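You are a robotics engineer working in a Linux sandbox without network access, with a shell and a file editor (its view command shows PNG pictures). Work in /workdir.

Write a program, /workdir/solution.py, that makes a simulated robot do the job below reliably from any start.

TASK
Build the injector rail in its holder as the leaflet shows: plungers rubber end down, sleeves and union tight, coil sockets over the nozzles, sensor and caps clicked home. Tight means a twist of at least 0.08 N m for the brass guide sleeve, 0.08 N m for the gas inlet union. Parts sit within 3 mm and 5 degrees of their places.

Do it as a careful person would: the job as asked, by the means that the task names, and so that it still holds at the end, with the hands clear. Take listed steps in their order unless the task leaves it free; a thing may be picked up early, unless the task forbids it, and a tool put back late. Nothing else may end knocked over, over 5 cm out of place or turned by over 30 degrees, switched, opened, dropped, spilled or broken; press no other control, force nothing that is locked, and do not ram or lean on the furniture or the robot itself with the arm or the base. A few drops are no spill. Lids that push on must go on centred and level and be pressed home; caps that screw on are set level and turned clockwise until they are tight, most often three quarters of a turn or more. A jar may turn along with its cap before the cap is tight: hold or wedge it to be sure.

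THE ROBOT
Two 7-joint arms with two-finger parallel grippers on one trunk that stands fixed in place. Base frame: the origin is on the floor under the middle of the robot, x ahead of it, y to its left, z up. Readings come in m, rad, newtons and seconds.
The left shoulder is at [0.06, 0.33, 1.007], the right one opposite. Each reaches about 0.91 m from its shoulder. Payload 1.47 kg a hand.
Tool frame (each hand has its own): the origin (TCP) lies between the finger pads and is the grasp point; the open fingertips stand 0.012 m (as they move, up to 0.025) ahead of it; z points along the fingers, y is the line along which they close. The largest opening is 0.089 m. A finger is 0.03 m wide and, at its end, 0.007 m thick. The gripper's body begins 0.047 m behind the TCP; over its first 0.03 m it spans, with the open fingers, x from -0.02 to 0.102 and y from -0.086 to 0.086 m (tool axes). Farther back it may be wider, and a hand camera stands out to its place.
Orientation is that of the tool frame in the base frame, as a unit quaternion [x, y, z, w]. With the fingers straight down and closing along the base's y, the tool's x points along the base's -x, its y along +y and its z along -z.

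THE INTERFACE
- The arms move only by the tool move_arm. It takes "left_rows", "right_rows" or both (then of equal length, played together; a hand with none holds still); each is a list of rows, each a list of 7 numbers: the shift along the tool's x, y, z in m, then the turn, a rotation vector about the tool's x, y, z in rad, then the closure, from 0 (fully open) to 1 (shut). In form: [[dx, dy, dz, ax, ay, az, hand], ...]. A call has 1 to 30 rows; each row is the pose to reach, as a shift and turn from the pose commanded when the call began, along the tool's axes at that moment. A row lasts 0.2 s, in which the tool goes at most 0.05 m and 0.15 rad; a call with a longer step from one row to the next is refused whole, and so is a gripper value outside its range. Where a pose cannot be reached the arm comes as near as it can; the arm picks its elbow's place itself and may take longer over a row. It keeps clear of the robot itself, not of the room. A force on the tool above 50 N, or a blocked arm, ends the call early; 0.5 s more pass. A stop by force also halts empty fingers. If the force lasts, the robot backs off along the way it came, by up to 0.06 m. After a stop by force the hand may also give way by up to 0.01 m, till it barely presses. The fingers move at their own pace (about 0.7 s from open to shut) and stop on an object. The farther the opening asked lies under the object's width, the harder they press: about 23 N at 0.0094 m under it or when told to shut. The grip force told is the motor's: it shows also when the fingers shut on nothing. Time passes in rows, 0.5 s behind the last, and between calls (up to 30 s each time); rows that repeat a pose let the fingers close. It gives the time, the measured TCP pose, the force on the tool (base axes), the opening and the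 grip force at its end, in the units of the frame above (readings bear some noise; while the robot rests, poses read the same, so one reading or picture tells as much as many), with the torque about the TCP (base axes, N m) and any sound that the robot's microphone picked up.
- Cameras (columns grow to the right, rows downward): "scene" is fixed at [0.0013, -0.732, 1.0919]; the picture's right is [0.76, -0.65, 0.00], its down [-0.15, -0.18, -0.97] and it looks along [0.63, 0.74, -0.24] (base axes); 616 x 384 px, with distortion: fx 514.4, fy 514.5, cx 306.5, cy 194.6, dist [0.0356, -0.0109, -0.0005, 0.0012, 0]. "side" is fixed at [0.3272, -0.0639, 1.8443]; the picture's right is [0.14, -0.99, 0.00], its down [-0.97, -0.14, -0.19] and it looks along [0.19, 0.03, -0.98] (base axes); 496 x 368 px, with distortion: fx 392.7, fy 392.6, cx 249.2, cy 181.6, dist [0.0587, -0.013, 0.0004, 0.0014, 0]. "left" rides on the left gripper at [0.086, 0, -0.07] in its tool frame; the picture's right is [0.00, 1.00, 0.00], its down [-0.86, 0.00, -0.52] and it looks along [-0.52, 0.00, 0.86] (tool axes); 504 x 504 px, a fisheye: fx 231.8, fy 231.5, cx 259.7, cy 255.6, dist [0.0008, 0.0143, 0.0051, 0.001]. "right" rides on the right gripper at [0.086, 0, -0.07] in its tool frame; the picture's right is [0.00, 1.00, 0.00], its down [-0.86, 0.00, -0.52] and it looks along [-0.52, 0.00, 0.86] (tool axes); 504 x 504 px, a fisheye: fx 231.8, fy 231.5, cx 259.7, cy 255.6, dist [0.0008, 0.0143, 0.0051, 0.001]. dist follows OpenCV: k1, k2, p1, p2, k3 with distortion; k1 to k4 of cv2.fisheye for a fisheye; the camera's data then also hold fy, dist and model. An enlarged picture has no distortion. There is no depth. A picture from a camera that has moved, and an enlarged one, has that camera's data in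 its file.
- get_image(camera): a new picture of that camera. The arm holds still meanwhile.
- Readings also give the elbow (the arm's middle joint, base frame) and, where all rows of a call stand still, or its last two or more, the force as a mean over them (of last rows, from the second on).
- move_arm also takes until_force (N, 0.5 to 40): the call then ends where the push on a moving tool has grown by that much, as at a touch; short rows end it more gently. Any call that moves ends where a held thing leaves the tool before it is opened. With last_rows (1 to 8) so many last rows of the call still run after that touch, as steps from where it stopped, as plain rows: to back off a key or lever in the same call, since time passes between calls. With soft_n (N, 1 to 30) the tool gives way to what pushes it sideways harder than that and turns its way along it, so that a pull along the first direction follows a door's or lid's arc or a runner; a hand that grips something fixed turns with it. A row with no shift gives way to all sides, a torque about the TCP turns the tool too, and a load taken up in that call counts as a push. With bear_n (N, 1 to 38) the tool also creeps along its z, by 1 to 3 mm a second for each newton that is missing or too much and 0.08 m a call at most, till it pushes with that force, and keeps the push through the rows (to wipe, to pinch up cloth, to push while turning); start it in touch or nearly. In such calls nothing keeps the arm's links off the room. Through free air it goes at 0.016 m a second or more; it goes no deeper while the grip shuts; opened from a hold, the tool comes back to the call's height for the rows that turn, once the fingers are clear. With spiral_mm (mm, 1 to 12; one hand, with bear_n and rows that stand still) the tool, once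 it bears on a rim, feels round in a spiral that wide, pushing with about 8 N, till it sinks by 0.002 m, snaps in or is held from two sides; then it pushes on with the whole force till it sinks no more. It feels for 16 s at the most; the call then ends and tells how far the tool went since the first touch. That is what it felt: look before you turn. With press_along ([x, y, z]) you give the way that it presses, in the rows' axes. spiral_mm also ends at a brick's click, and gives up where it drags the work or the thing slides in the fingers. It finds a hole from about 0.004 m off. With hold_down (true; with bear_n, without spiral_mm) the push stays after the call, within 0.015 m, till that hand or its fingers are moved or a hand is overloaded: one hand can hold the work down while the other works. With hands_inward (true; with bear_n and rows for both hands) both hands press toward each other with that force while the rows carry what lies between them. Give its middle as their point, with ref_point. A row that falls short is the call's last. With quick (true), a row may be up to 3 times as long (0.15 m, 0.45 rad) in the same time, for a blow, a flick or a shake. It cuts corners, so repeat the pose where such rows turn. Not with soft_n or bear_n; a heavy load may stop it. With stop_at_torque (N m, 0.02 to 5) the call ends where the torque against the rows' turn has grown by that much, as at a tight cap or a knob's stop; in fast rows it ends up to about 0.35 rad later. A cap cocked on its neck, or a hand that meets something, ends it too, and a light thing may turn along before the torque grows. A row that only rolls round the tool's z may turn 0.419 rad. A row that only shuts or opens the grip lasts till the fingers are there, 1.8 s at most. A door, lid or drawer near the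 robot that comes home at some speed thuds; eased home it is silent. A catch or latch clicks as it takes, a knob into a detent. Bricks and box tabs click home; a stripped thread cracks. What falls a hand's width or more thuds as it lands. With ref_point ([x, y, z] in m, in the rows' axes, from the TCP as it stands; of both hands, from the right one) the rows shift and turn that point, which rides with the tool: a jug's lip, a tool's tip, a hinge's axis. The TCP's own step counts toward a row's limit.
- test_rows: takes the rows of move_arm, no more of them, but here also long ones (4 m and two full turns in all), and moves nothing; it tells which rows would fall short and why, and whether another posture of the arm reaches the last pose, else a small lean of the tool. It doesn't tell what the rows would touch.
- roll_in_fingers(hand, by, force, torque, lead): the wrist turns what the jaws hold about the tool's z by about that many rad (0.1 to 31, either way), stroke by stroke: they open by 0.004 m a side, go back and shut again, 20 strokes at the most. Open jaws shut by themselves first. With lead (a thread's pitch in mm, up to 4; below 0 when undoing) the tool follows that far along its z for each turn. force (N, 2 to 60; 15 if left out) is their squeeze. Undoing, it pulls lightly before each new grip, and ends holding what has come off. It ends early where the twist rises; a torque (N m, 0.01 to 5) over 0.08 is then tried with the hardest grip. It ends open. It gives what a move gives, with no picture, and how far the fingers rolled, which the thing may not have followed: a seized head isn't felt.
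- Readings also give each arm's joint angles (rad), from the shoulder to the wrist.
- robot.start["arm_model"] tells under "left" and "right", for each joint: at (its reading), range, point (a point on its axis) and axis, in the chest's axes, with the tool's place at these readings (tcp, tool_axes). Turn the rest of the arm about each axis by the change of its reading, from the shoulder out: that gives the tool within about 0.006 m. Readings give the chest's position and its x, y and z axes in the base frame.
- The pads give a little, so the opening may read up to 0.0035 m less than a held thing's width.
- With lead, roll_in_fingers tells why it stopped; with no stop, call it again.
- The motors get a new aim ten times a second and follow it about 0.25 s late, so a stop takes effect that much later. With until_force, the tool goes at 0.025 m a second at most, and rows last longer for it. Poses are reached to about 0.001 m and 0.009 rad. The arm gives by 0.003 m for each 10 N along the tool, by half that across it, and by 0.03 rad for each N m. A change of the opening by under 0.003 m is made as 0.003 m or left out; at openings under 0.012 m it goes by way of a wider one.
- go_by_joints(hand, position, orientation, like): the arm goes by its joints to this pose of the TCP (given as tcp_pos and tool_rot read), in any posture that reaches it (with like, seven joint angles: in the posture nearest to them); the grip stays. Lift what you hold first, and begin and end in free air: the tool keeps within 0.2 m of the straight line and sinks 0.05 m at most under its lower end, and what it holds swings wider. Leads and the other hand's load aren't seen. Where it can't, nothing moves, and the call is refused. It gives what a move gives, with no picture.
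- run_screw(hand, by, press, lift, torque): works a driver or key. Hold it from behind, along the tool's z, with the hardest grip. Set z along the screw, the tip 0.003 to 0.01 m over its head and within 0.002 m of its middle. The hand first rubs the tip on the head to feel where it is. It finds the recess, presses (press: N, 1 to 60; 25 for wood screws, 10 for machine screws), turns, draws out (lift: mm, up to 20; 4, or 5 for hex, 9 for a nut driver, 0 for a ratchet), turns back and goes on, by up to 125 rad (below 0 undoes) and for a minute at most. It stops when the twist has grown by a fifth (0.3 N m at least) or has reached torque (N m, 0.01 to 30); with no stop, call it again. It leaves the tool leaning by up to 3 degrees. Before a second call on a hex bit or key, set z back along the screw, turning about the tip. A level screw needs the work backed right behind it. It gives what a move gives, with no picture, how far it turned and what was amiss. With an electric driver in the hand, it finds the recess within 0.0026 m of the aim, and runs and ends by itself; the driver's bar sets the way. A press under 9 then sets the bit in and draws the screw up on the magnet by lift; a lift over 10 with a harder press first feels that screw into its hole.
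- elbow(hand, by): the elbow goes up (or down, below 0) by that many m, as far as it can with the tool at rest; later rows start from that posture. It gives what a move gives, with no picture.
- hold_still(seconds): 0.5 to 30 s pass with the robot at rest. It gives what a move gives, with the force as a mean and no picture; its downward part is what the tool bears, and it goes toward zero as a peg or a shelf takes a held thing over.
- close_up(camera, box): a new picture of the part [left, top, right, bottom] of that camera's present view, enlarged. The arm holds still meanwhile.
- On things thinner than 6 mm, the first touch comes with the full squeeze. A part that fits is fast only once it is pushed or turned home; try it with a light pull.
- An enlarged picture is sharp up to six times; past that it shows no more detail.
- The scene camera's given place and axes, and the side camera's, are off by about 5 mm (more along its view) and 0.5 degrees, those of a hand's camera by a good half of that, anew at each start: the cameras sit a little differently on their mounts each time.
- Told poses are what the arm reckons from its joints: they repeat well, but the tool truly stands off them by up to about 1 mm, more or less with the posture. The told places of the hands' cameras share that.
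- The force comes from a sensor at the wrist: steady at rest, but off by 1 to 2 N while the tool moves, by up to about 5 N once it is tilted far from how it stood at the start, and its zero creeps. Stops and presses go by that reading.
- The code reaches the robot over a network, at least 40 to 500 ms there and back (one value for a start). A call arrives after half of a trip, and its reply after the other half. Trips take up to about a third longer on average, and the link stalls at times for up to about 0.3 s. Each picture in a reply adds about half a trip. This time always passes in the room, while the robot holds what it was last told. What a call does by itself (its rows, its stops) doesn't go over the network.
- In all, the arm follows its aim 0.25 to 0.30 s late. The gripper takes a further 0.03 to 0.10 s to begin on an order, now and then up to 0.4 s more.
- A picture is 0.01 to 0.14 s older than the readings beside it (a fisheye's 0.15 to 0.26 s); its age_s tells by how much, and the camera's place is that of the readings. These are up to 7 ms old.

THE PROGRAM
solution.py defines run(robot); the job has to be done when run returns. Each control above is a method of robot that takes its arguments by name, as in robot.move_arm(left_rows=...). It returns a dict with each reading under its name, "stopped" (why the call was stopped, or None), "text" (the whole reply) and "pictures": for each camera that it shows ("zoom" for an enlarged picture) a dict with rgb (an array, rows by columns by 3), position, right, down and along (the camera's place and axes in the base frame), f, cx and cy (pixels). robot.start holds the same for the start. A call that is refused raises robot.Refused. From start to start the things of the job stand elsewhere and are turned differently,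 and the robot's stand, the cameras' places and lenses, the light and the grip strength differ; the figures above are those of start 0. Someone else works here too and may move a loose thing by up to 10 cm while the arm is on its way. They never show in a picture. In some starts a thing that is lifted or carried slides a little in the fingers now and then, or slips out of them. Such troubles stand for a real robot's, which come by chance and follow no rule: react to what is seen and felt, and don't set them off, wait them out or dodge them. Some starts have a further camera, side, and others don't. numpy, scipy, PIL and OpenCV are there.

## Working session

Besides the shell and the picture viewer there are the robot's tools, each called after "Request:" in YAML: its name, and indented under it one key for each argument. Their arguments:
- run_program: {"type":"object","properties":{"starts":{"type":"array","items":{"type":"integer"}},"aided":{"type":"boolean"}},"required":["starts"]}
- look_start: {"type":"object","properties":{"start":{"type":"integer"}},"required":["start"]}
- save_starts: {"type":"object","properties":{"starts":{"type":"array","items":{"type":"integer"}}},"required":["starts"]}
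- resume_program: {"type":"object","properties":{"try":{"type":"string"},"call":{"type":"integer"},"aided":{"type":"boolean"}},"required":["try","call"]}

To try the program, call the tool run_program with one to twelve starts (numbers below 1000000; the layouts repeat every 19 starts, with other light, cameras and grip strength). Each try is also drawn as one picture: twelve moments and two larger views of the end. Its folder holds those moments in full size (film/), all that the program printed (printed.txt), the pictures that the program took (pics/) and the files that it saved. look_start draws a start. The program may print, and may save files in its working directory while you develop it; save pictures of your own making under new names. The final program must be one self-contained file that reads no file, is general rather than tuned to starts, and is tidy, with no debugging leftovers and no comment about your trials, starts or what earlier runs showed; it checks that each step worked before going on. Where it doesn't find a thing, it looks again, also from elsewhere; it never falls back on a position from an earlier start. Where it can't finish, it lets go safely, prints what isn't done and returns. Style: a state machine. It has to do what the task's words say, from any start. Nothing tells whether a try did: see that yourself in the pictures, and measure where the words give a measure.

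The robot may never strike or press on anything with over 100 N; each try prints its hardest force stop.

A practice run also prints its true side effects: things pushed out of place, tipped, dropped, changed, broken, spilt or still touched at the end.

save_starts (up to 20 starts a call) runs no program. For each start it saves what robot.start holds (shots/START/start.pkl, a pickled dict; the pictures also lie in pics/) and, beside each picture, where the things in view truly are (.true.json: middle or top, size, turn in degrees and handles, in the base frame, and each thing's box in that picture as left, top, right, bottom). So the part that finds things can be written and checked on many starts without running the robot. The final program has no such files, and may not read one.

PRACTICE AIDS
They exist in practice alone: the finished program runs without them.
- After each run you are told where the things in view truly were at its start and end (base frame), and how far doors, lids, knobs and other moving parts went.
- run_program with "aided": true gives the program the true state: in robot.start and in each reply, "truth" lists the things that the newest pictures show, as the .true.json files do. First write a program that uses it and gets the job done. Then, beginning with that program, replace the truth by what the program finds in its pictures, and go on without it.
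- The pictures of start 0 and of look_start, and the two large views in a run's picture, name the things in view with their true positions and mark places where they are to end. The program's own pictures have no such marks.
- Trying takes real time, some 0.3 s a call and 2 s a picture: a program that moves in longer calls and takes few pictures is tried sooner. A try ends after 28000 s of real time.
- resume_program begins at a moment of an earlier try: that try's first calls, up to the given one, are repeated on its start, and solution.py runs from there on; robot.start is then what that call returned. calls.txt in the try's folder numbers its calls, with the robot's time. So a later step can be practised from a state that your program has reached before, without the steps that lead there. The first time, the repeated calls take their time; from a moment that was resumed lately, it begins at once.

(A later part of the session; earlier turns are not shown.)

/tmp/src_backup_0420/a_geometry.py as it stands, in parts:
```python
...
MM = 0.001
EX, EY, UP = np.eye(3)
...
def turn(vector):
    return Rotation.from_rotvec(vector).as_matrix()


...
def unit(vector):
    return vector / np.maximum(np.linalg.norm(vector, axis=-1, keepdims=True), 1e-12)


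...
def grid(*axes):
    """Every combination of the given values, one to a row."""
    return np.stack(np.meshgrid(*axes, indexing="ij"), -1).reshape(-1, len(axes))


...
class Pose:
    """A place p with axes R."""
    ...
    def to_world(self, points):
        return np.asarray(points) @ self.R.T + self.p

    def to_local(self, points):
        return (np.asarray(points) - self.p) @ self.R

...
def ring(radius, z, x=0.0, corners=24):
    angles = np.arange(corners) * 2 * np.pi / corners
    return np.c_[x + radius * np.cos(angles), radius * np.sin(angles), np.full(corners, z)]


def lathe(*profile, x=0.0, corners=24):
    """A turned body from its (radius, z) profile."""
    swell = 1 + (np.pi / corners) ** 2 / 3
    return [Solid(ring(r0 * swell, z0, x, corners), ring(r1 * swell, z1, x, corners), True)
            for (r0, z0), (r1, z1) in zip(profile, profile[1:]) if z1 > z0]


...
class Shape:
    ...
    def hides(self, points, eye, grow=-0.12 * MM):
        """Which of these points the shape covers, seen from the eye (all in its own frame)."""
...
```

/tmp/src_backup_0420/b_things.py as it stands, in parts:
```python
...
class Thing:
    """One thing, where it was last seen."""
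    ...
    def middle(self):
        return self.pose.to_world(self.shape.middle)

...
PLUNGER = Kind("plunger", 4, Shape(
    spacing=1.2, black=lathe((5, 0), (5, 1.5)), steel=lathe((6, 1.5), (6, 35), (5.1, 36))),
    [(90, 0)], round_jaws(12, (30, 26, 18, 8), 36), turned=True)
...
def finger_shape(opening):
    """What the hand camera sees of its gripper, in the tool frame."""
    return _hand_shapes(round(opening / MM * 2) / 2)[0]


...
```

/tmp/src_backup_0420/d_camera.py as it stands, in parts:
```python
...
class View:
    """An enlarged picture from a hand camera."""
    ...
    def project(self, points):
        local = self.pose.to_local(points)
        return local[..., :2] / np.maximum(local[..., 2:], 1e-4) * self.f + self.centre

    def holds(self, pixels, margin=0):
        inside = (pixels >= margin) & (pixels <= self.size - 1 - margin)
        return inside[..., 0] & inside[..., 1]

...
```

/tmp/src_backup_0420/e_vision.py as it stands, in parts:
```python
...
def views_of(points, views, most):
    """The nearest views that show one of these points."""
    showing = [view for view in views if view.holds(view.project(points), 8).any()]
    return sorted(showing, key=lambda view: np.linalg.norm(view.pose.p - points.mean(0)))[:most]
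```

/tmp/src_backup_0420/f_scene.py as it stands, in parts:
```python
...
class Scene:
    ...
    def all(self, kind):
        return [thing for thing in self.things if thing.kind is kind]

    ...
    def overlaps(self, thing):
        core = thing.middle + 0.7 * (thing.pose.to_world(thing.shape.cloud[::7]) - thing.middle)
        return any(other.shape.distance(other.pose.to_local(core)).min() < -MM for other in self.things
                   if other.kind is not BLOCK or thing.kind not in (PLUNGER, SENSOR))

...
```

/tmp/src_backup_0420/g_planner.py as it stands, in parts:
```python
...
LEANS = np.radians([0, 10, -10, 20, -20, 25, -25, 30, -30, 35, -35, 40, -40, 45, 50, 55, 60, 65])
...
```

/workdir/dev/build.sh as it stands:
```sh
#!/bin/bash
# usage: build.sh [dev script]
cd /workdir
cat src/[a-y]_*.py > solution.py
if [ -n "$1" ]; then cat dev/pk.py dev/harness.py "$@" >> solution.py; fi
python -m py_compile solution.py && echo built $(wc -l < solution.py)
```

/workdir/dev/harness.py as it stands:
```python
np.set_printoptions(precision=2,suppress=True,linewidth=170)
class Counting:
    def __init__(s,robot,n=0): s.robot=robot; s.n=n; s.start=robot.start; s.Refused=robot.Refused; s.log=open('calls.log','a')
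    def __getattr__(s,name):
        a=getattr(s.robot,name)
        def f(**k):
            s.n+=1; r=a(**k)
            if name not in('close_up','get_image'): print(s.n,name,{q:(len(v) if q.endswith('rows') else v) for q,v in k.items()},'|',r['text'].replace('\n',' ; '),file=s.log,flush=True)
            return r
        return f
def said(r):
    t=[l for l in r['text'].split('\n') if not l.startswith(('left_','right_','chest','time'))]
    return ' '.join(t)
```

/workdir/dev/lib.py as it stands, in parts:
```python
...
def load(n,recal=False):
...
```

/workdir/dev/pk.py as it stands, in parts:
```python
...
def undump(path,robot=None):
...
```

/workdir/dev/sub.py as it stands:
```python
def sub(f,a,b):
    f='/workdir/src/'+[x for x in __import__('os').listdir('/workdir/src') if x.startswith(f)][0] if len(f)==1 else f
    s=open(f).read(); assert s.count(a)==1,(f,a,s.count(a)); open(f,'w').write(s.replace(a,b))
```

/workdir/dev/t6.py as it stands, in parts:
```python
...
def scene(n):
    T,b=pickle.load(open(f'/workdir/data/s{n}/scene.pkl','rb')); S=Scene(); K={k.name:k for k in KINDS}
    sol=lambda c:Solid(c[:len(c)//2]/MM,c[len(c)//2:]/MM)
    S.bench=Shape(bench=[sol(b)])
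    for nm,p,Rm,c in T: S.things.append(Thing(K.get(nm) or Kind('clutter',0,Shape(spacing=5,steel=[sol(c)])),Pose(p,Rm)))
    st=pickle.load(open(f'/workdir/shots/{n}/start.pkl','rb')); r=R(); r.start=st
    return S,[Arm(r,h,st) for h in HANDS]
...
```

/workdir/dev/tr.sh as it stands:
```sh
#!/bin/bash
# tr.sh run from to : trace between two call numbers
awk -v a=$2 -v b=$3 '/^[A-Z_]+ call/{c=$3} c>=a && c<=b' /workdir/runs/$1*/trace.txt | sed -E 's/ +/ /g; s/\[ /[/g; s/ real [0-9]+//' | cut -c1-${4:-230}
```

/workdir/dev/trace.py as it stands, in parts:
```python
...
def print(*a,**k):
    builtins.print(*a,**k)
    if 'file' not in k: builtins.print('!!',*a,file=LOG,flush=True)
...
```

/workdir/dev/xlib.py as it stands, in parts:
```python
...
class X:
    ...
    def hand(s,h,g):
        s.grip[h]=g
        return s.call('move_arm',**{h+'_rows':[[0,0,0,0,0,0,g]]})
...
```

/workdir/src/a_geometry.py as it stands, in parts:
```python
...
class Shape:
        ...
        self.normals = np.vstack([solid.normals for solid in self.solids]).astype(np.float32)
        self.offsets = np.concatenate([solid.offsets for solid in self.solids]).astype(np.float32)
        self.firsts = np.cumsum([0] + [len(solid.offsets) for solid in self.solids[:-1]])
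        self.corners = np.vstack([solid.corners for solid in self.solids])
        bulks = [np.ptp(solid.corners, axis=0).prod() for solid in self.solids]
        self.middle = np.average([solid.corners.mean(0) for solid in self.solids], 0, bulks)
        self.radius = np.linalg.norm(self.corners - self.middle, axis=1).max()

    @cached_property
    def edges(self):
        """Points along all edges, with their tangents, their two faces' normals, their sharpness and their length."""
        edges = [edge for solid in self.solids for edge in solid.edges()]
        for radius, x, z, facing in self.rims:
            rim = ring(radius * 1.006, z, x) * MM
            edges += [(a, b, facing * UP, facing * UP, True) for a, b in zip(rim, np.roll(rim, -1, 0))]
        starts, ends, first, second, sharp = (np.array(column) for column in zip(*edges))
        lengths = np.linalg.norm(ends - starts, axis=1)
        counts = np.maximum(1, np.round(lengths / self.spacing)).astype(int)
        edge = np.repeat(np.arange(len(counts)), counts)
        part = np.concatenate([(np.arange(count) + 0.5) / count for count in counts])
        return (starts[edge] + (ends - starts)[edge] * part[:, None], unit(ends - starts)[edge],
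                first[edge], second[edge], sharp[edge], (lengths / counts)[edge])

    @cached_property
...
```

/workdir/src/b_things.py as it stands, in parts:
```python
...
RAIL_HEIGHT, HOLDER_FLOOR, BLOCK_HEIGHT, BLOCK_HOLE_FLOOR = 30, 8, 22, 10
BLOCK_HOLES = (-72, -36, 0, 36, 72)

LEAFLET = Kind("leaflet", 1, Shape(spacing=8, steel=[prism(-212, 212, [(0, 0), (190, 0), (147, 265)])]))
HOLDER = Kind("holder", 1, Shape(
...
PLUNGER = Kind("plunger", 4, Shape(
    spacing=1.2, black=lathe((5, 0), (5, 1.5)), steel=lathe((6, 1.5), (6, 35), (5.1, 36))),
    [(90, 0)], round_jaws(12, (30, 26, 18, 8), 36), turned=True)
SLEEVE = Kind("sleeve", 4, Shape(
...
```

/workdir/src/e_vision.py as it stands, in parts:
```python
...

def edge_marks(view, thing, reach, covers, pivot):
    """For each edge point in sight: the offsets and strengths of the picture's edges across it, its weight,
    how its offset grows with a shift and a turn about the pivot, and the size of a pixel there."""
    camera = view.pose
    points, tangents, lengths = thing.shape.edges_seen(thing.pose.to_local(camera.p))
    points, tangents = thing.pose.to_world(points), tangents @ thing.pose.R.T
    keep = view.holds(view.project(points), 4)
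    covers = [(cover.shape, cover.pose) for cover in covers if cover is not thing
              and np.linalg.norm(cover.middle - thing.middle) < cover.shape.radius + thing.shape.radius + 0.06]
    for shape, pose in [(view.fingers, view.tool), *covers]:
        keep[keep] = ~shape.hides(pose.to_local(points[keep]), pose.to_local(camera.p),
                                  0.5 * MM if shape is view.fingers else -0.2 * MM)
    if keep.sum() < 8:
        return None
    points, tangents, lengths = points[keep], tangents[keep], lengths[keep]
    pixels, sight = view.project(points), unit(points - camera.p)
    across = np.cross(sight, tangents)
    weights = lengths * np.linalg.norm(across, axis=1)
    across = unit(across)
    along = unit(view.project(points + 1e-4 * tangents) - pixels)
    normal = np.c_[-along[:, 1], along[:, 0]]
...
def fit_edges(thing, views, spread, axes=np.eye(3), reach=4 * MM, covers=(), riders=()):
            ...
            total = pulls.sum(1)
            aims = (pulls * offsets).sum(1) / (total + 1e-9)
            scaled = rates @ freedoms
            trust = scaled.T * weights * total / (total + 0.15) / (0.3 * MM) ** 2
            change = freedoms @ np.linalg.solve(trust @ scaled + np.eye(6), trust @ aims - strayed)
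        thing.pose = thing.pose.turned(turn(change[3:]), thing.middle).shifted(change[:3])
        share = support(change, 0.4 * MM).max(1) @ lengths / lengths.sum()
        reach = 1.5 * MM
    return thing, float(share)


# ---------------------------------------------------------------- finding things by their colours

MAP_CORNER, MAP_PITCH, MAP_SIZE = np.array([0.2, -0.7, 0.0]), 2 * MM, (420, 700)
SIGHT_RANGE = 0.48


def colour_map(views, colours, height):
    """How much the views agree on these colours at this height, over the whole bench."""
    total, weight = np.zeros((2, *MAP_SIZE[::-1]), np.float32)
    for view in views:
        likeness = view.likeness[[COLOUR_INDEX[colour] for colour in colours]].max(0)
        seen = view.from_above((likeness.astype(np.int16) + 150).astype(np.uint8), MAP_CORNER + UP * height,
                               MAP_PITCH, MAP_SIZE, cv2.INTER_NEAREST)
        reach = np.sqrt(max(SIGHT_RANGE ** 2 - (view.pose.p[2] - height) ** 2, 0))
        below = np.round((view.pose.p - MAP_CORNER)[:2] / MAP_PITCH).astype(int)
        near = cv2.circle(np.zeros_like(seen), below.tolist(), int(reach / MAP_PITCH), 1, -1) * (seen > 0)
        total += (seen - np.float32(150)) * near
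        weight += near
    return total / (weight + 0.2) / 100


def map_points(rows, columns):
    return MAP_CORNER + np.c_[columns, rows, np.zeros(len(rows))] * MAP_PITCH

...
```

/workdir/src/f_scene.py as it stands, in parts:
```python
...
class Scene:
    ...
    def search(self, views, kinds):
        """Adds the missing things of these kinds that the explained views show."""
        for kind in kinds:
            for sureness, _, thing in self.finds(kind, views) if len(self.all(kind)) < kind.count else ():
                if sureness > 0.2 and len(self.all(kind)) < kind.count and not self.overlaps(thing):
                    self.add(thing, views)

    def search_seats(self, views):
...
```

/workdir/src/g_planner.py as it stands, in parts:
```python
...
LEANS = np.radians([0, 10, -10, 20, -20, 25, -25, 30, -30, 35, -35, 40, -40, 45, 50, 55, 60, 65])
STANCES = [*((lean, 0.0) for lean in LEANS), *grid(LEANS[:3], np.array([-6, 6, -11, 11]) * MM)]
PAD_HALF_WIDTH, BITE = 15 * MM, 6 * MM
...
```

View /workdir/pics/t.png

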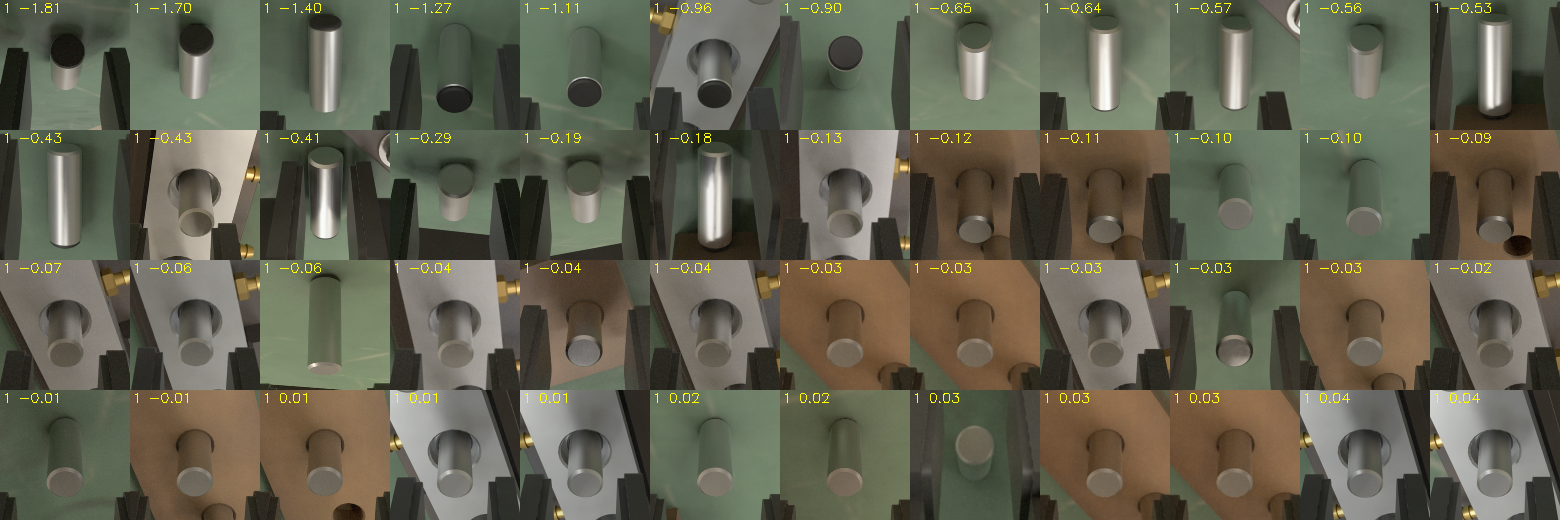

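```bash
cd /workdir; python - <<'E'
exec(open('dev/sub.py').read())
sub('g','''*grid(LEANS[:3], np.array([-6, 6, -11, 11]) * MM)]''','''*grid(np.radians([0, 5, -5, 10, -10]), np.array([-7, 7, -11, 11]) * MM)]''')
sub('b','''black=lathe((5, 0), (5, 1.5)), steel=lathe((6, 1.5), (6, 35), (5.1, 36))),
    [(90, 0)], ''','''black=lathe((5, 0), (5.5, 0.5), (5.5, 1.5)), steel=lathe((6, 1.5), (6, 35), (5.1, 36))),
    [(90, 0), (180, 0)], ''')
sub('d','''    @cached_property
    def likeness(self):
        """For each colour, how much each pixel speaks for it (100) or against it (-100); 0 on the hand."""
        tints = self.tints()
        coarse = np.ascontiguousarray(tints[::4, ::4])
        bench = (np.abs(coarse[..., :2] - self.eye.bench_tint) < 0.09).all(2)
        usual = np.median(coarse[bench], 0) if bench.sum() > 50 else np.r_[self.eye.bench_tint, 4.6]
        weight''','''    def bench_among(self, tints):
        """The bench's tint and brightness in this picture."""
        coarse = tints[::4, ::4]
        bench = (np.abs(coarse[..., :2] - self.eye.bench_tint) < 0.09).all(2)
        return np.median(coarse[bench], 0) if bench.sum() > 50 else np.r_[self.eye.bench_tint, 4.6]

    @cached_property
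    def likeness(self):
        """For each colour, how much each pixel speaks for it (100) or against it (-100); 0 on the hand."""
        tints = self.tints()
        coarse, usual = np.ascontiguousarray(tints[::4, ::4]), self.bench_among(tints)
        weight''')
sub('e','''def edge_marks(view''','''def in_sight(view, points, thing, covers):
    """Which of these points of a thing are in the picture and behind neither the fingers nor another thing."""
    keep = view.holds(view.project(points), 4)
    covers = [(cover.shape, cover.pose) for cover in covers if cover is not thing
              and np.linalg.norm(cover.middle - thing.middle) < cover.shape.radius + thing.shape.radius + 0.06]
    for shape, pose in [(view.fingers, view.tool), *covers]:
        keep[keep] = ~shape.hides(pose.to_local(points[keep]), pose.to_local(view.pose.p),
                                  0.5 * MM if shape is view.fingers else -0.2 * MM)
    return keep


def edge_marks(view''')
sub('e','''    keep = view.holds(view.project(points), 4)
    covers = [(cover.shape, cover.pose) for cover in covers if cover is not thing
              and np.linalg.norm(cover.middle - thing.middle) < cover.shape.radius + thing.shape.radius + 0.06]
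    for shape, pose in [(view.fingers, view.tool), *covers]:
        keep[keep] = ~shape.hides(pose.to_local(points[keep]), pose.to_local(camera.p),
                                  0.5 * MM if shape is view.fingers else -0.2 * MM)
    if keep.sum() < 8:''','''    keep = in_sight(view, points, thing, covers)
    if keep.sum() < 8:''')
sub('e','''    return thing, float(share)

''','''    return thing, float(share)


def is_reversed(plunger, views, covers):
    """Whether the views show a plunger's rubber at its other end. Steel is lighter, or mirrors the green bench."""
    evidence = 0.0
    for view in views:
        eye = plunger.pose.to_local(view.pose.p)
        height, side = (PLUNGER_LENGTH, 1) if eye[2] > PLUNGER_LENGTH * MM / 2 else (0, -1)
        facing = side * unit(eye - UP * height * MM)[2]
        face = plunger.pose.to_world(np.vstack([ring(radius, height, corners=10) for radius in (1, 2, 3)]) * MM)
        face = face[in_sight(view, face, plunger, covers)]
        if facing > 0.25 and len(face) > 10:
            tints, (columns, rows) = view.tints(), np.round(view.project(face)).astype(int).T
            redness, _, brightness = np.median(tints[rows, columns], 0) - view.bench_among(tints)
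            evidence += side * facing * np.clip(1.5 * min(redness, 0.25) - brightness - 1, -0.4, 0.4)
    return evidence > 0


def right_way_round(thing, views, covers):
    """A thing's pose, turned end for end if it is a plunger that was taken the wrong way round."""
    if thing.kind is PLUNGER and is_reversed(thing, views, covers):
        return thing.pose @ Pose(UP * PLUNGER_LENGTH * MM, turn(EX * np.pi))
    return thing.pose

''')
sub('b','''BLOCK_HOLES = (-72, -36, 0, 36, 72)
''','''BLOCK_HOLES = (-72, -36, 0, 36, 72)
PLUNGER_LENGTH = 36
''')
sub('f','''                if sureness > 0.2 and len(self.all(kind)) < kind.count and not self.overlaps(thing):
''','''                if sureness > 0.2 and len(self.all(kind)) < kind.count and not self.overlaps(thing):
                    thing.pose = right_way_round(thing, views_of(thing.middle[None], views, 6), self.things)
''')
E
cat > dev/pl3.py <<'E'
exec(open('/workdir/dev/lib.py').read())
D=pickle.load(open('/workdir/data/plungers.pkl','rb')); n=0
for d in D:
    job=undump('/workdir/runs/%s/ck%d.pkl'%(d['run'],d['ck'])); h=[h for h in job.hands if h.hand==d['hand']][0]; v=View(d['p'],h.eye); t=Thing(PLUNGER,Pose(*d['pose']))
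    v.fingers=finger_shape(0.026); cov=[o for o in job.scene.things if o.kind is not PLUNGER]
    a=is_reversed(t,[v],cov); t.pose=t.pose@Pose(UP*0.036,turn(EX*np.pi)); b=is_reversed(t,[v],cov)
    if a or not b: print(d['run'],d['n'],d['st'],a,b)
E
python dev/pl3.py; python dev/t6.py "[9]"; ls dev; cat dev/t5.py 2>/dev/null | head -40
```

```text
024_start10 132 approach False False
024_start10 134 grasp False False
024_start16 132 approach False False
024_start16 134 grasp False False
024_start16 197 approach False False
024_start16 199 grasp False False
024_start16 207 put_down True False
024_start16 209 approach True False
024_start16 211 grasp True False
024_start16 219 put_down True False
024_start16 223 approach True False
024_start16 225 grasp True False
024_start16 236 verify True False
9 t4 rai: l; plu: l; l; l; l(0,50,40) l; sle: l(0,-35,61) l; r(0,-35,61) r; r(0,-35,60) r; r(0,-40,56) l; sen: l(3,5,5 o-11) l(2,-25,65) l; uni: l(1,60,37) l; coi: r; l; r; l; cap: l; l; r; l;
b.sh
build.sh
cal0.py
cal1.py
col0.py
ctx.sh
harness.py
lib.py
m1.py
m2.py
m3.py
m4.py
m5.py
m6.py
meas.py
mj.py
mont.py
pic.py
pk.py
pl.py
pl2.py
pl3.py
replay.py
sub.py
survey_x.py
t0.py
t1.py
t2.py
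t3.py
t4.py
t5.py
t6.py
t7.py
t8.py
tr.sh
trace.py
x1.py
x2.py
x3.py
x4.py
x5.py
x6.py
x7.py
x8.py
xc.py
xlib.py
exec(open('/workdir/dev/lib.py').read())
ims=[]
for n,c,h in((3,'steel',.03),(5,'steel',.03),(18,'steel',.03),(6,'steel',.044)):
    V=load(n); a,w=colour_map(V,[c],h); im=np.clip(127+127*a,0,255).astype(np.uint8).T[::-1,::-1][120:400,170:530]
    ims.append(cv2.resize(im,None,fx=1.4,fy=1.4))
    T=[t for t in truth(n) if 'rail' in t['name']][0]; p=np.array(T['centre'])-[0,0,.74] if n!=6 else np.array([.589,.175,.03])
    for v in views_of(p[None],V,3): ims.append(cv2.resize(bright(v.rgb),(392,392)))
mont(ims,4)
```

```bash
cd /workdir; dev/tr.sh 024_start5 129 139 420; grep -E '^(12[6-9]|13[0-8]) ' runs/024_start5/calls.log | grep -oE '^[0-9]+|(left|right)_joint angles: [^;]*' | tr '\n' ' ' | sed -E 's/ ([0-9]{3}) /\n\1 /g'; echo; dev/tr.sh 024_start1 343 349 420; grep -E '^(34[2-8]) ' runs/024_start1/calls.log | grep -oE '^[0-9]+|(left|right)_joint angles: [^;]*' | tr '\n' ' ' | sed -E 's/ ([0-9]{3}) /\n\1 /g'; ls runs/024_start5/ck* | head -20; cat dev/t4.py | head -40
```

```text
PLAN call 129 t 254
APPROACH call 129 t 254 plunger [0.83 0.42 0.02] tilt 0 left jaws 3 lean 60 open 20.0 -> [0.52 -0. 0. ]
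 measure plunger share 0.78 n 1 first 0.78 d [0.02 -0.2 -0.53] [-0.28 0.01 0.18]
GRASP call 131 t 260
 measure plunger share 0.93 n 1 first 0.93 d [0.26 0.11 -0.09] [0.87 0.01 -0.47]
PUT_DOWN call 135 t 266
 138 move_arm {} left hand out of reach, approached as far as the arm can: row 5 (row 5: joint 5, 7 at its end (1 is at the shoulder); short by 0.01 m and 0.122 rad) w11.9 [0.9 -0.6 0.3] 
!! put_down: the left hand did not get to its goal: out of reach
RECOVER call 138 t 280
127 left_joint angles: [0.026, 0.773, 0.515, 1.487, -0.41, 0.993, -0.826]  right_joint angles: [-0.923, -0.606, 0.185, 2.313, 0.108, 1.422, -2.634] 
128 left_joint angles: [0.021, 0.737, 0.527, 1.47, -0.391, 1.044, -0.836]  right_joint angles: [-0.923, -0.606, 0.185, 2.313, 0.108, 1.422, -2.634] 
130 left_joint angles: [-0.904, 1.344, 1.033, 1.459, -0.045, 0.103, -1.26]  right_joint angles: [-0.923, -0.606, 0.185, 2.313, 0.108, 1.422, -2.634] 
132 left_joint angles: [-0.89, 1.433, 1.035, 1.414, -0.068, 0.091, -1.307]  right_joint angles: [-0.923, -0.606, 0.185, 2.313, 0.108, 1.422, -2.634] 
134 left_joint angles: [-0.89, 1.433, 1.035, 1.414, -0.068, 0.091, -1.307]  right_joint angles: [-0.923, -0.606, 0.185, 2.313, 0.108, 1.422, -2.634] 
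135 left_joint angles: [-0.906, 1.347, 1.035, 1.461, -0.052, 0.101, -1.257]  right_joint angles: [-0.923, -0.606, 0.185, 2.313, 0.108, 1.422, -2.634] 
136 left_joint angles: [-0.447, 0.778, 0.883, 1.81, 1.299, -0.552, 0.588]  right_joint angles: [-0.922, -0.606, 0.185, 2.313, 0.108, 1.422, -2.634] 
137 left_joint angles: [0.841, 0.883, -0.194, 1.337, 2.311, -0.934, 3.056]  right_joint angles: [-0.922, -0.606, 0.185, 2.313, 0.108, 1.422, -2.634] 
138 left_joint angles: [1.162, 1.126, -0.834, 1.134, 3.019, -0.965, 3.081]  right_joint angles: [-0.922, -0.606, 0.183, 2.313, 0.108, 1.422, -2.634]  
PUT_DOWN call 345 t 964
 347 move_arm {} left hand out of reach, approached as far as the arm can: row 12 (row 12: joint 7 at its end (1 is at the shoulder); short by 0.005 m and 0.105 rad) w20.0 [0.2 -0.4 -0.4] 
 348 move_arm {} left hand out of reach, approached as far as the arm can: row 12 (row 12: joint 7 at its end (1 is at the shoulder); short by 0.005 m and 0.105 rad) w20.0 [0.2 -0.4 -0.4] 
!! put_down: row 1 steps farther than a row can; nothing moved
RECOVER call 348 t 975
PUT_DOWN call 343 t 955
 measure union load share 0.61 n 12 first 0.59 d [0.19 -0.33 0.97] [0.01 0.12 -0.08]
 346 move_arm {'until_force': 4} TOUCH w12.7 [-1. -0.1 0.4] 
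 measure union share 0.63 n 1 first 0.63 d [-1.19 0.32 0.36] [-0.16 0.03 -0.18]
PLAN call 349 t 967
APPROACH call 349 t 967 union [0.46 -0.16 0.02] tilt 0 right jaws 0 lean 0 open 27.5 -> union
 measure union share 0.63 n 1 first 0.63 d [0.59 -0.29 0.37] [-0.02 0.01 0.12]
FASTEN call 343 t 942
 344 roll_in_fingers {'by': 25.0, 'torque': 0.13, 'lead': 1.5} fingers rolled: 17.279 strokes: 7 w20.0 [-0.5 0.8 0. ] 
 345 roll_in_fingers {'by': 25.0, 'torque': 0.13, 'lead': 1.5} fingers rolled: 7.365 strokes: 5 stopped: the twist at the wrist rose to the torque asked for w19.6 [-0.3 0.7 -0.5] 
 346 move_arm {} w19.6 [-0.2 0.7 -0.3] 
 347 move_arm {} w19.6 [-0.3 0.6 -0.3] 
VERIFY call 347 t 1054
 work share 0.82 [0.15 1. 0.05] [0. -0. 0.01]
 measure union share 0.69 n 6 first 0.69 d [0.95 0.02 0.51] [0.08 0.67 -1.63]
PLAN call 348 t 1054
APPROACH call 348 t 1054 coil [0.55 0.17 0.02] tilt 0 left jaws 0 lean 0 open 42.0 -> coil A
 measure coil share 0.66 n 1 first 0.66 d [-0.75 0.04 0.67] [0. 0.03 -0.63]
PUT_DOWN call 344 t 892
 measure sleeve load share 0.78 n 1 first 0.78 d [0.52 0.41 0.05] [0.1 0.36 0.22]
 347 move_arm {'until_force': 4} TOUCH w16.0 [-0.7 1.4 0.4] 
 measure sleeve share 0.70 n 1 first 0.70 d [0.53 -0. 0.32] [0.34 -0.02 0.48]
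342 left_joint angles: [-0.923, 0.909, 0.785, 2.487, -0.178, -0.764, -0.754]  right_joint angles: [-0.611, -0.592, -0.042, 2.307, -0.024, 1.428, -2.485] 
344 left_joint angles: [-0.923, 0.909, 0.785, 2.487, -0.176, -0.764, -0.754]  right_joint angles: [-0.611, -0.592, -0.042, 2.307, -0.024, 1.428, -2.485] 
345 left_joint angles: [-0.976, 0.785, 0.853, 2.532, -0.161, -0.703, -0.693]  right_joint angles: [-0.611, -0.592, -0.042, 2.307, -0.024, 1.428, -2.485] 
346 left_joint angles: [-0.565, 0.038, 0.822, 2.375, -0.042, 0.424, 2.503]  right_joint angles: [-0.611, -0.593, -0.044, 2.307, -0.024, 1.428, -2.485] 
347 left_joint angles: [1.492, 1.73, -1.995, 1.969, 1.541, 2.005, 3.06]  right_joint angles: [-0.611, -0.592, -0.044, 2.307, -0.024, 1.428, -2.485]  runs/024_start5/ck103.pkl
runs/024_start5/ck107.pkl
runs/024_start5/ck114.pkl
runs/024_start5/ck120.pkl
runs/024_start5/ck124.pkl
runs/024_start5/ck129.pkl
runs/024_start5/ck138.pkl
runs/024_start5/ck58.pkl
runs/024_start5/ck64.pkl
runs/024_start5/ck74.pkl
runs/024_start5/ck82.pkl
runs/024_start5/ck88.pkl
runs/024_start5/ck92.pkl
runs/024_start5/ck97.pkl
exec(open('/workdir/dev/lib.py').read())
TN={'injector rail':RAIL,'injector plunger':PLUNGER,'injector coil':COIL,'brass guide sleeve':SLEEVE,'coil retaining cap':CAP}
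def run(n,verbose):
    V=load(n); t=time.time(); S=Scene(); S.rejects=[]; S.outline_bench(V); S.find_leaflet(V); [setattr(x,'score',0) for x in S.things]; S.explain(V); S.search(V,KINDS[1:4]); S.outline_clutter(V); S.search(V,SMALL_PARTS); t=time.time()-t
    bad=[]
    for T in truth(n):
        k=TN[T['name']]; c=np.array(T['centre'])-[0,0,.74]; mid=lambda x:x.pose.to_world((x.shape.corners.min(0)+x.shape.corners.max(0))/2); th=min(S.all(k),key=lambda x:np.linalg.norm(mid(x)-c),default=None)
        if th is None: bad.append((k.name,'none')); continue
        e=np.linalg.norm(mid(th)-c)*1000; ey=0
        if k in(RAIL,COIL): ey=(np.degrees(heading(th.pose.R[:,0]))-T['yaw']+180)%360-180
        if k is SLEEVE: ey=(np.degrees(heading(th.pose.axis))-T['yaw']+180)%360-180
        if e>2.5 or abs(ey)>4: bad.append((k.name,c,round(float(e),1),round(ey)))
    print(n,'t %.0f'%t,[k.name for k in S.missing()],bad,end='')
    for k in KINDS[1:]:
        sc=sorted([x.score for x in S.all(k)]); rj=[r for r in S.rejects if r[0]==k.name][:1]
        if sc: print(' %s %.2f%s'%(k.name[:3],sc[0],'(%.2f)'%rj[0][2] if rj else ''),end='')
    print()
    pickle.dump(([(x.kind.name,x.pose.p,x.pose.R,x.shape.corners) for x in S.things],S.bench.corners),open(f'/workdir/data/s{n}/scene.pkl','wb'))
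    return V,S
if __name__=='__main__':
    ns=eval(sys.argv[1])
    for n in ns: V,S=run(n,len(ns)==1)
    if len(ns)==1: mont([draw(V[i],S.things) for i in (1,2,3,4,14,15,16,17)],4,size=480)
```

```bash
cd /workdir; cat > dev/x9.py <<'E'
def run(robot):
    def t(rows):
        try:
            r=robot.test_rows(left_rows=rows); print({k:v for k,v in r.items()})
        except robot.Refused as e: print('refused',e)
    t([[0,0,0.05,0,0,0,0]])
    t([[0,0,0.05,0,0,0,0],[-0.6,0,0.05,0,0,0,0],[0,0,0.05,0,0,0,0]])
    t([[0,0,0.05,0,0,-0.9,0],[0,0,0.05,0,0,-1.8,0]])
    t([[0,0,0.05,0,0,0.9*k if 0.9*k<np.pi else 0.9*k-2*np.pi,0] for k in range(1,7)])
    t([[0,0,0.05,0,0,0.9*k,0] for k in range(1,8)])
    t([[0,0.6,0,0,0,0,0],[0.3,0.2,0.3,0,0,0,0]])
    print(robot.hold_still(seconds=0.5)['time'])
E
dev/build.sh dev/x9.py
```

```text
built 2002
```

Request:
run_program:
  starts: [0]

```text
start 0: the program ran to its end; ended at 3 s after 7 calls; force stops 0; side effects: none; picture: runs/025_start0/film.png
truly, at the start (base frame, m): injector rail middle [0.556, -0.151, 0.755], turned 10.0 degrees; injector plunger middle [0.583, 0.321, 0.758], turned 164.0 degrees; injector coil middle [0.654, 0.348, 0.755], turned 4.0 degrees; injector plunger middle [0.753, 0.324, 0.768], turned -93.0 degrees; injector coil middle [0.539, 0.23, 0.755], turned 92.0 degrees; injector plunger middle [0.751, 0.288, 0.768], turned -93.0 degrees; injector coil middle [0.744, -0.369, 0.755], turned -18.0 degrees; injector plunger middle [0.653, 0.231, 0.758], turned 112.0 degrees; injector coil middle [0.49, -0.288, 0.755], turned 179.0 degrees; brass guide sleeve middle [0.742, -0.242, 0.75], turned 157.0 degrees; coil retaining cap middle [0.456, 0.183, 0.746],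 turned -43.0 degrees; brass guide sleeve middle [0.532, -0.231, 0.75], turned -177.0 degrees; coil retaining cap middle [0.611, 0.035, 0.746], turned -103.0 degrees; brass guide sleeve middle [0.646, -0.354, 0.75], turned 20.0 degrees; coil retaining cap middle [0.534, 0.089, 0.746], turned 132.0 degrees; brass guide sleeve middle [0.815, -0.146, 0.75], turned 180.0 degrees
truly, at the end (base frame, m): injector rail middle [0.556, -0.151, 0.755], turned 10.0 degrees; injector plunger middle [0.583, 0.321, 0.758], turned 164.0 degrees; injector coil middle [0.654, 0.348, 0.755], turned 4.0 degrees; injector plunger middle [0.753, 0.324, 0.768], turned -93.0 degrees; injector coil middle [0.539, 0.23, 0.755], turned 92.0 degrees; injector plunger middle [0.751, 0.288, 0.768], turned -93.0 degrees; injector coil middle [0.744, -0.369, 0.755], turned -18.0 degrees; injector plunger middle [0.653, 0.231, 0.758], turned 112.0 degrees; injector coil middle [0.49, -0.288, 0.755], turned 179.0 degrees; brass guide sleeve middle [0.742, -0.242, 0.75], turned 157.0 degrees; coil retaining cap middle [0.456, 0.183, 0.746], turned -43.0 degrees; brass guide sleeve middle [0.532, -0.231, 0.75], turned -177.0 degrees; coil retaining cap middle [0.611, 0.035, 0.746], turned -103.0 degrees; brass guide sleeve middle [0.646, -0.354, 0.75], turned 20.0 degrees; coil retaining cap middle [0.534, 0.089, 0.746], turned 132.0 degrees; brass guide sleeve middle [0.815, -0.146, 0.75], turned 180.0 degrees
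{'stopped': None, 'text': 'every row is in reach', 'every row is in reach': '', 'pictures': {}}
{'stopped': None, 'text': 'left hand would fall short: row 2, 3 (row 2: the arm is stretched; short by 0.308 m and 0.0 rad; another posture of the arm reaches the last pose)', 'left hand would fall short': 'row 2, 3 (row 2: the arm is stretched; short by 0.308 m and 0.0 rad; another posture of the arm reaches the last pose)', 'pictures': {}}
{'stopped': None, 'text': 'every row is in reach', 'every row is in reach': '', 'pictures': {}}
{'stopped': None, 'text': 'left hand would fall short: row 2, 3, 4 (row 2: joint 7 at its end (1 is at the shoulder); short by 0.0 m and 0.332 rad; another posture of the arm reaches the last pose)', 'left hand would fall short': 'row 2, 3, 4 (row 2: joint 7 at its end (1 is at the shoulder); short by 0.0 m and 0.332 rad; another posture of the arm reaches the last pose)', 'pictures': {}}
{'stopped': None, 'text': 'left hand would fall short: row 2, 3, 4, 5 (row 2: joint 7 at its end (1 is at the shoulder); short by 0.0 m and 0.332 rad; another posture of the arm reaches the last pose)', 'left hand would fall short': 'row 2, 3, 4, 5 (row 2: joint 7 at its end (1 is at the shoulder); short by 0.0 m and 0.332 rad; another posture of the arm reaches the last pose)', 'pictures': {}}
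{'stopped': None, 'text': 'left hand would fall short: row 1, 2 (row 1: joint 7 at its end (1 is at the shoulder); short by 0.108 m and 0.0 rad; no clear posture reaches the last pose from here)', 'left hand would fall short': 'row 1, 2 (row 1: joint 7 at its end (1 is at the shoulder); short by 0.108 m and 0.0 rad; no clear posture reaches the last pose from here)', 'pictures': {}}
3.1
```

```bash
cd /workdir; for r in runs/02[34]_*; do awk -v r=$(basename $r) '/^GRASP/{g++} /^[A-Z_]+ call/{c=$3} /^!! [a-z_]+:/{printf "%s grasp#%d call %d %s\n", r,g,c,substr($0,4,70)}' $r/trace.txt | awk '!s[$1$5$6$7$8$9$10]++ || /slipped/'; done; grep -h -i -E "slip|left the tool|leaves" runs/02[34]_*/trace.txt | grep move_arm | sed -E 's/ +/ /g' | cut -c1-260
```

```text
023_start1 grasp#1 call 63 align: the right hand did not get to its goal: out of reach
023_start2 grasp#1 call 76 verify: the rail is not home
023_start2 grasp#12 call 239 put_down: something is in the way under a sleeve
023_start2 grasp#22 call 389 approach: a coil is not where it was
023_start2 grasp#32 call 540 grasp: a cap slipped out of the fingers
023_start3 grasp#4 call 124 insert: the plunger C does not go in
024_start1 grasp#2 call 86 grasp: a plunger slipped out of the fingers
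024_start1 grasp#20 call 345 put_down: row 1 steps farther than a row can; nothing moved
024_start11 grasp#1 call 60 grasp: a rail slipped out of the fingers
024_start11 grasp#1 call 73 approach: a rail is not where it was
024_start12 grasp#28 call 493 align: a cap slipped out of the fingers
024_start16 grasp#5 call 136 put_down: a plunger slipped out of the fingers
024_start16 grasp#7 call 163 put_down: a plunger slipped out of the fingers
024_start16 grasp#17 call 310 grasp: a sleeve slipped out of the fingers
024_start4 grasp#23 call 409 approach: a coil is not where it was
024_start5 grasp#5 call 135 put_down: the left hand did not get to its goal: out of reach
024_start6 grasp#7 call 159 grasp: a sleeve slipped out of the fingers
024_start6 grasp#7 call 173 approach: a sleeve is not where it was
024_start6 grasp#19 call 379 approach: a coil is not where it was
024_start6 grasp#20 call 391 grasp: a coil slipped out of the fingers
024_start7 grasp#21 call 398 verify: the coil A is not home
 544 move_arm {} stopped in row 5 (right hand): the held thing left the tool; the commanded pose is now the measured one w0.0 [-0.4 1.1 -0.9] 
 90 move_arm {} stopped in row 5 (left hand): the held thing left the tool; the commanded pose is now the measured one w0.0 [ 0.1 -0.1 -0.2] 
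 64 move_arm {} stopped in row 5 (left hand): the held thing left the tool; the commanded pose is now the measured one w0.0 [-0.2 0.1 -0.3] 
 494 move_arm {} heard: thud stopped in row 6 (left hand): the held thing left the tool; the commanded pose is now the measured one w0.0 [-0.4 0.6 -0.3] 
 137 move_arm {} stopped in row 3 (left hand): the held thing left the tool; the commanded pose is now the measured one w0.0 [ 0.2 0.1 -0.4] 
 164 move_arm {} stopped in row 18 (left hand): the held thing left the tool; the commanded pose is now the measured one w0.0 [ 0. 0.1 -0.3] 
 314 move_arm {} stopped in row 5 (right hand): the held thing left the tool; the commanded pose is now the measured one w0.0 [-0.7 1.1 0.1] 
 163 move_arm {} stopped in row 5 (right hand): the held thing left the tool; the commanded pose is now the measured one w0.0 [-0.8 0.9 -0.6] 
 395 move_arm {} stopped in row 5 (left hand): the held thing left the tool; the commanded pose is now the measured one w0.0 [ 0.4 -0.8 0.6] 
```

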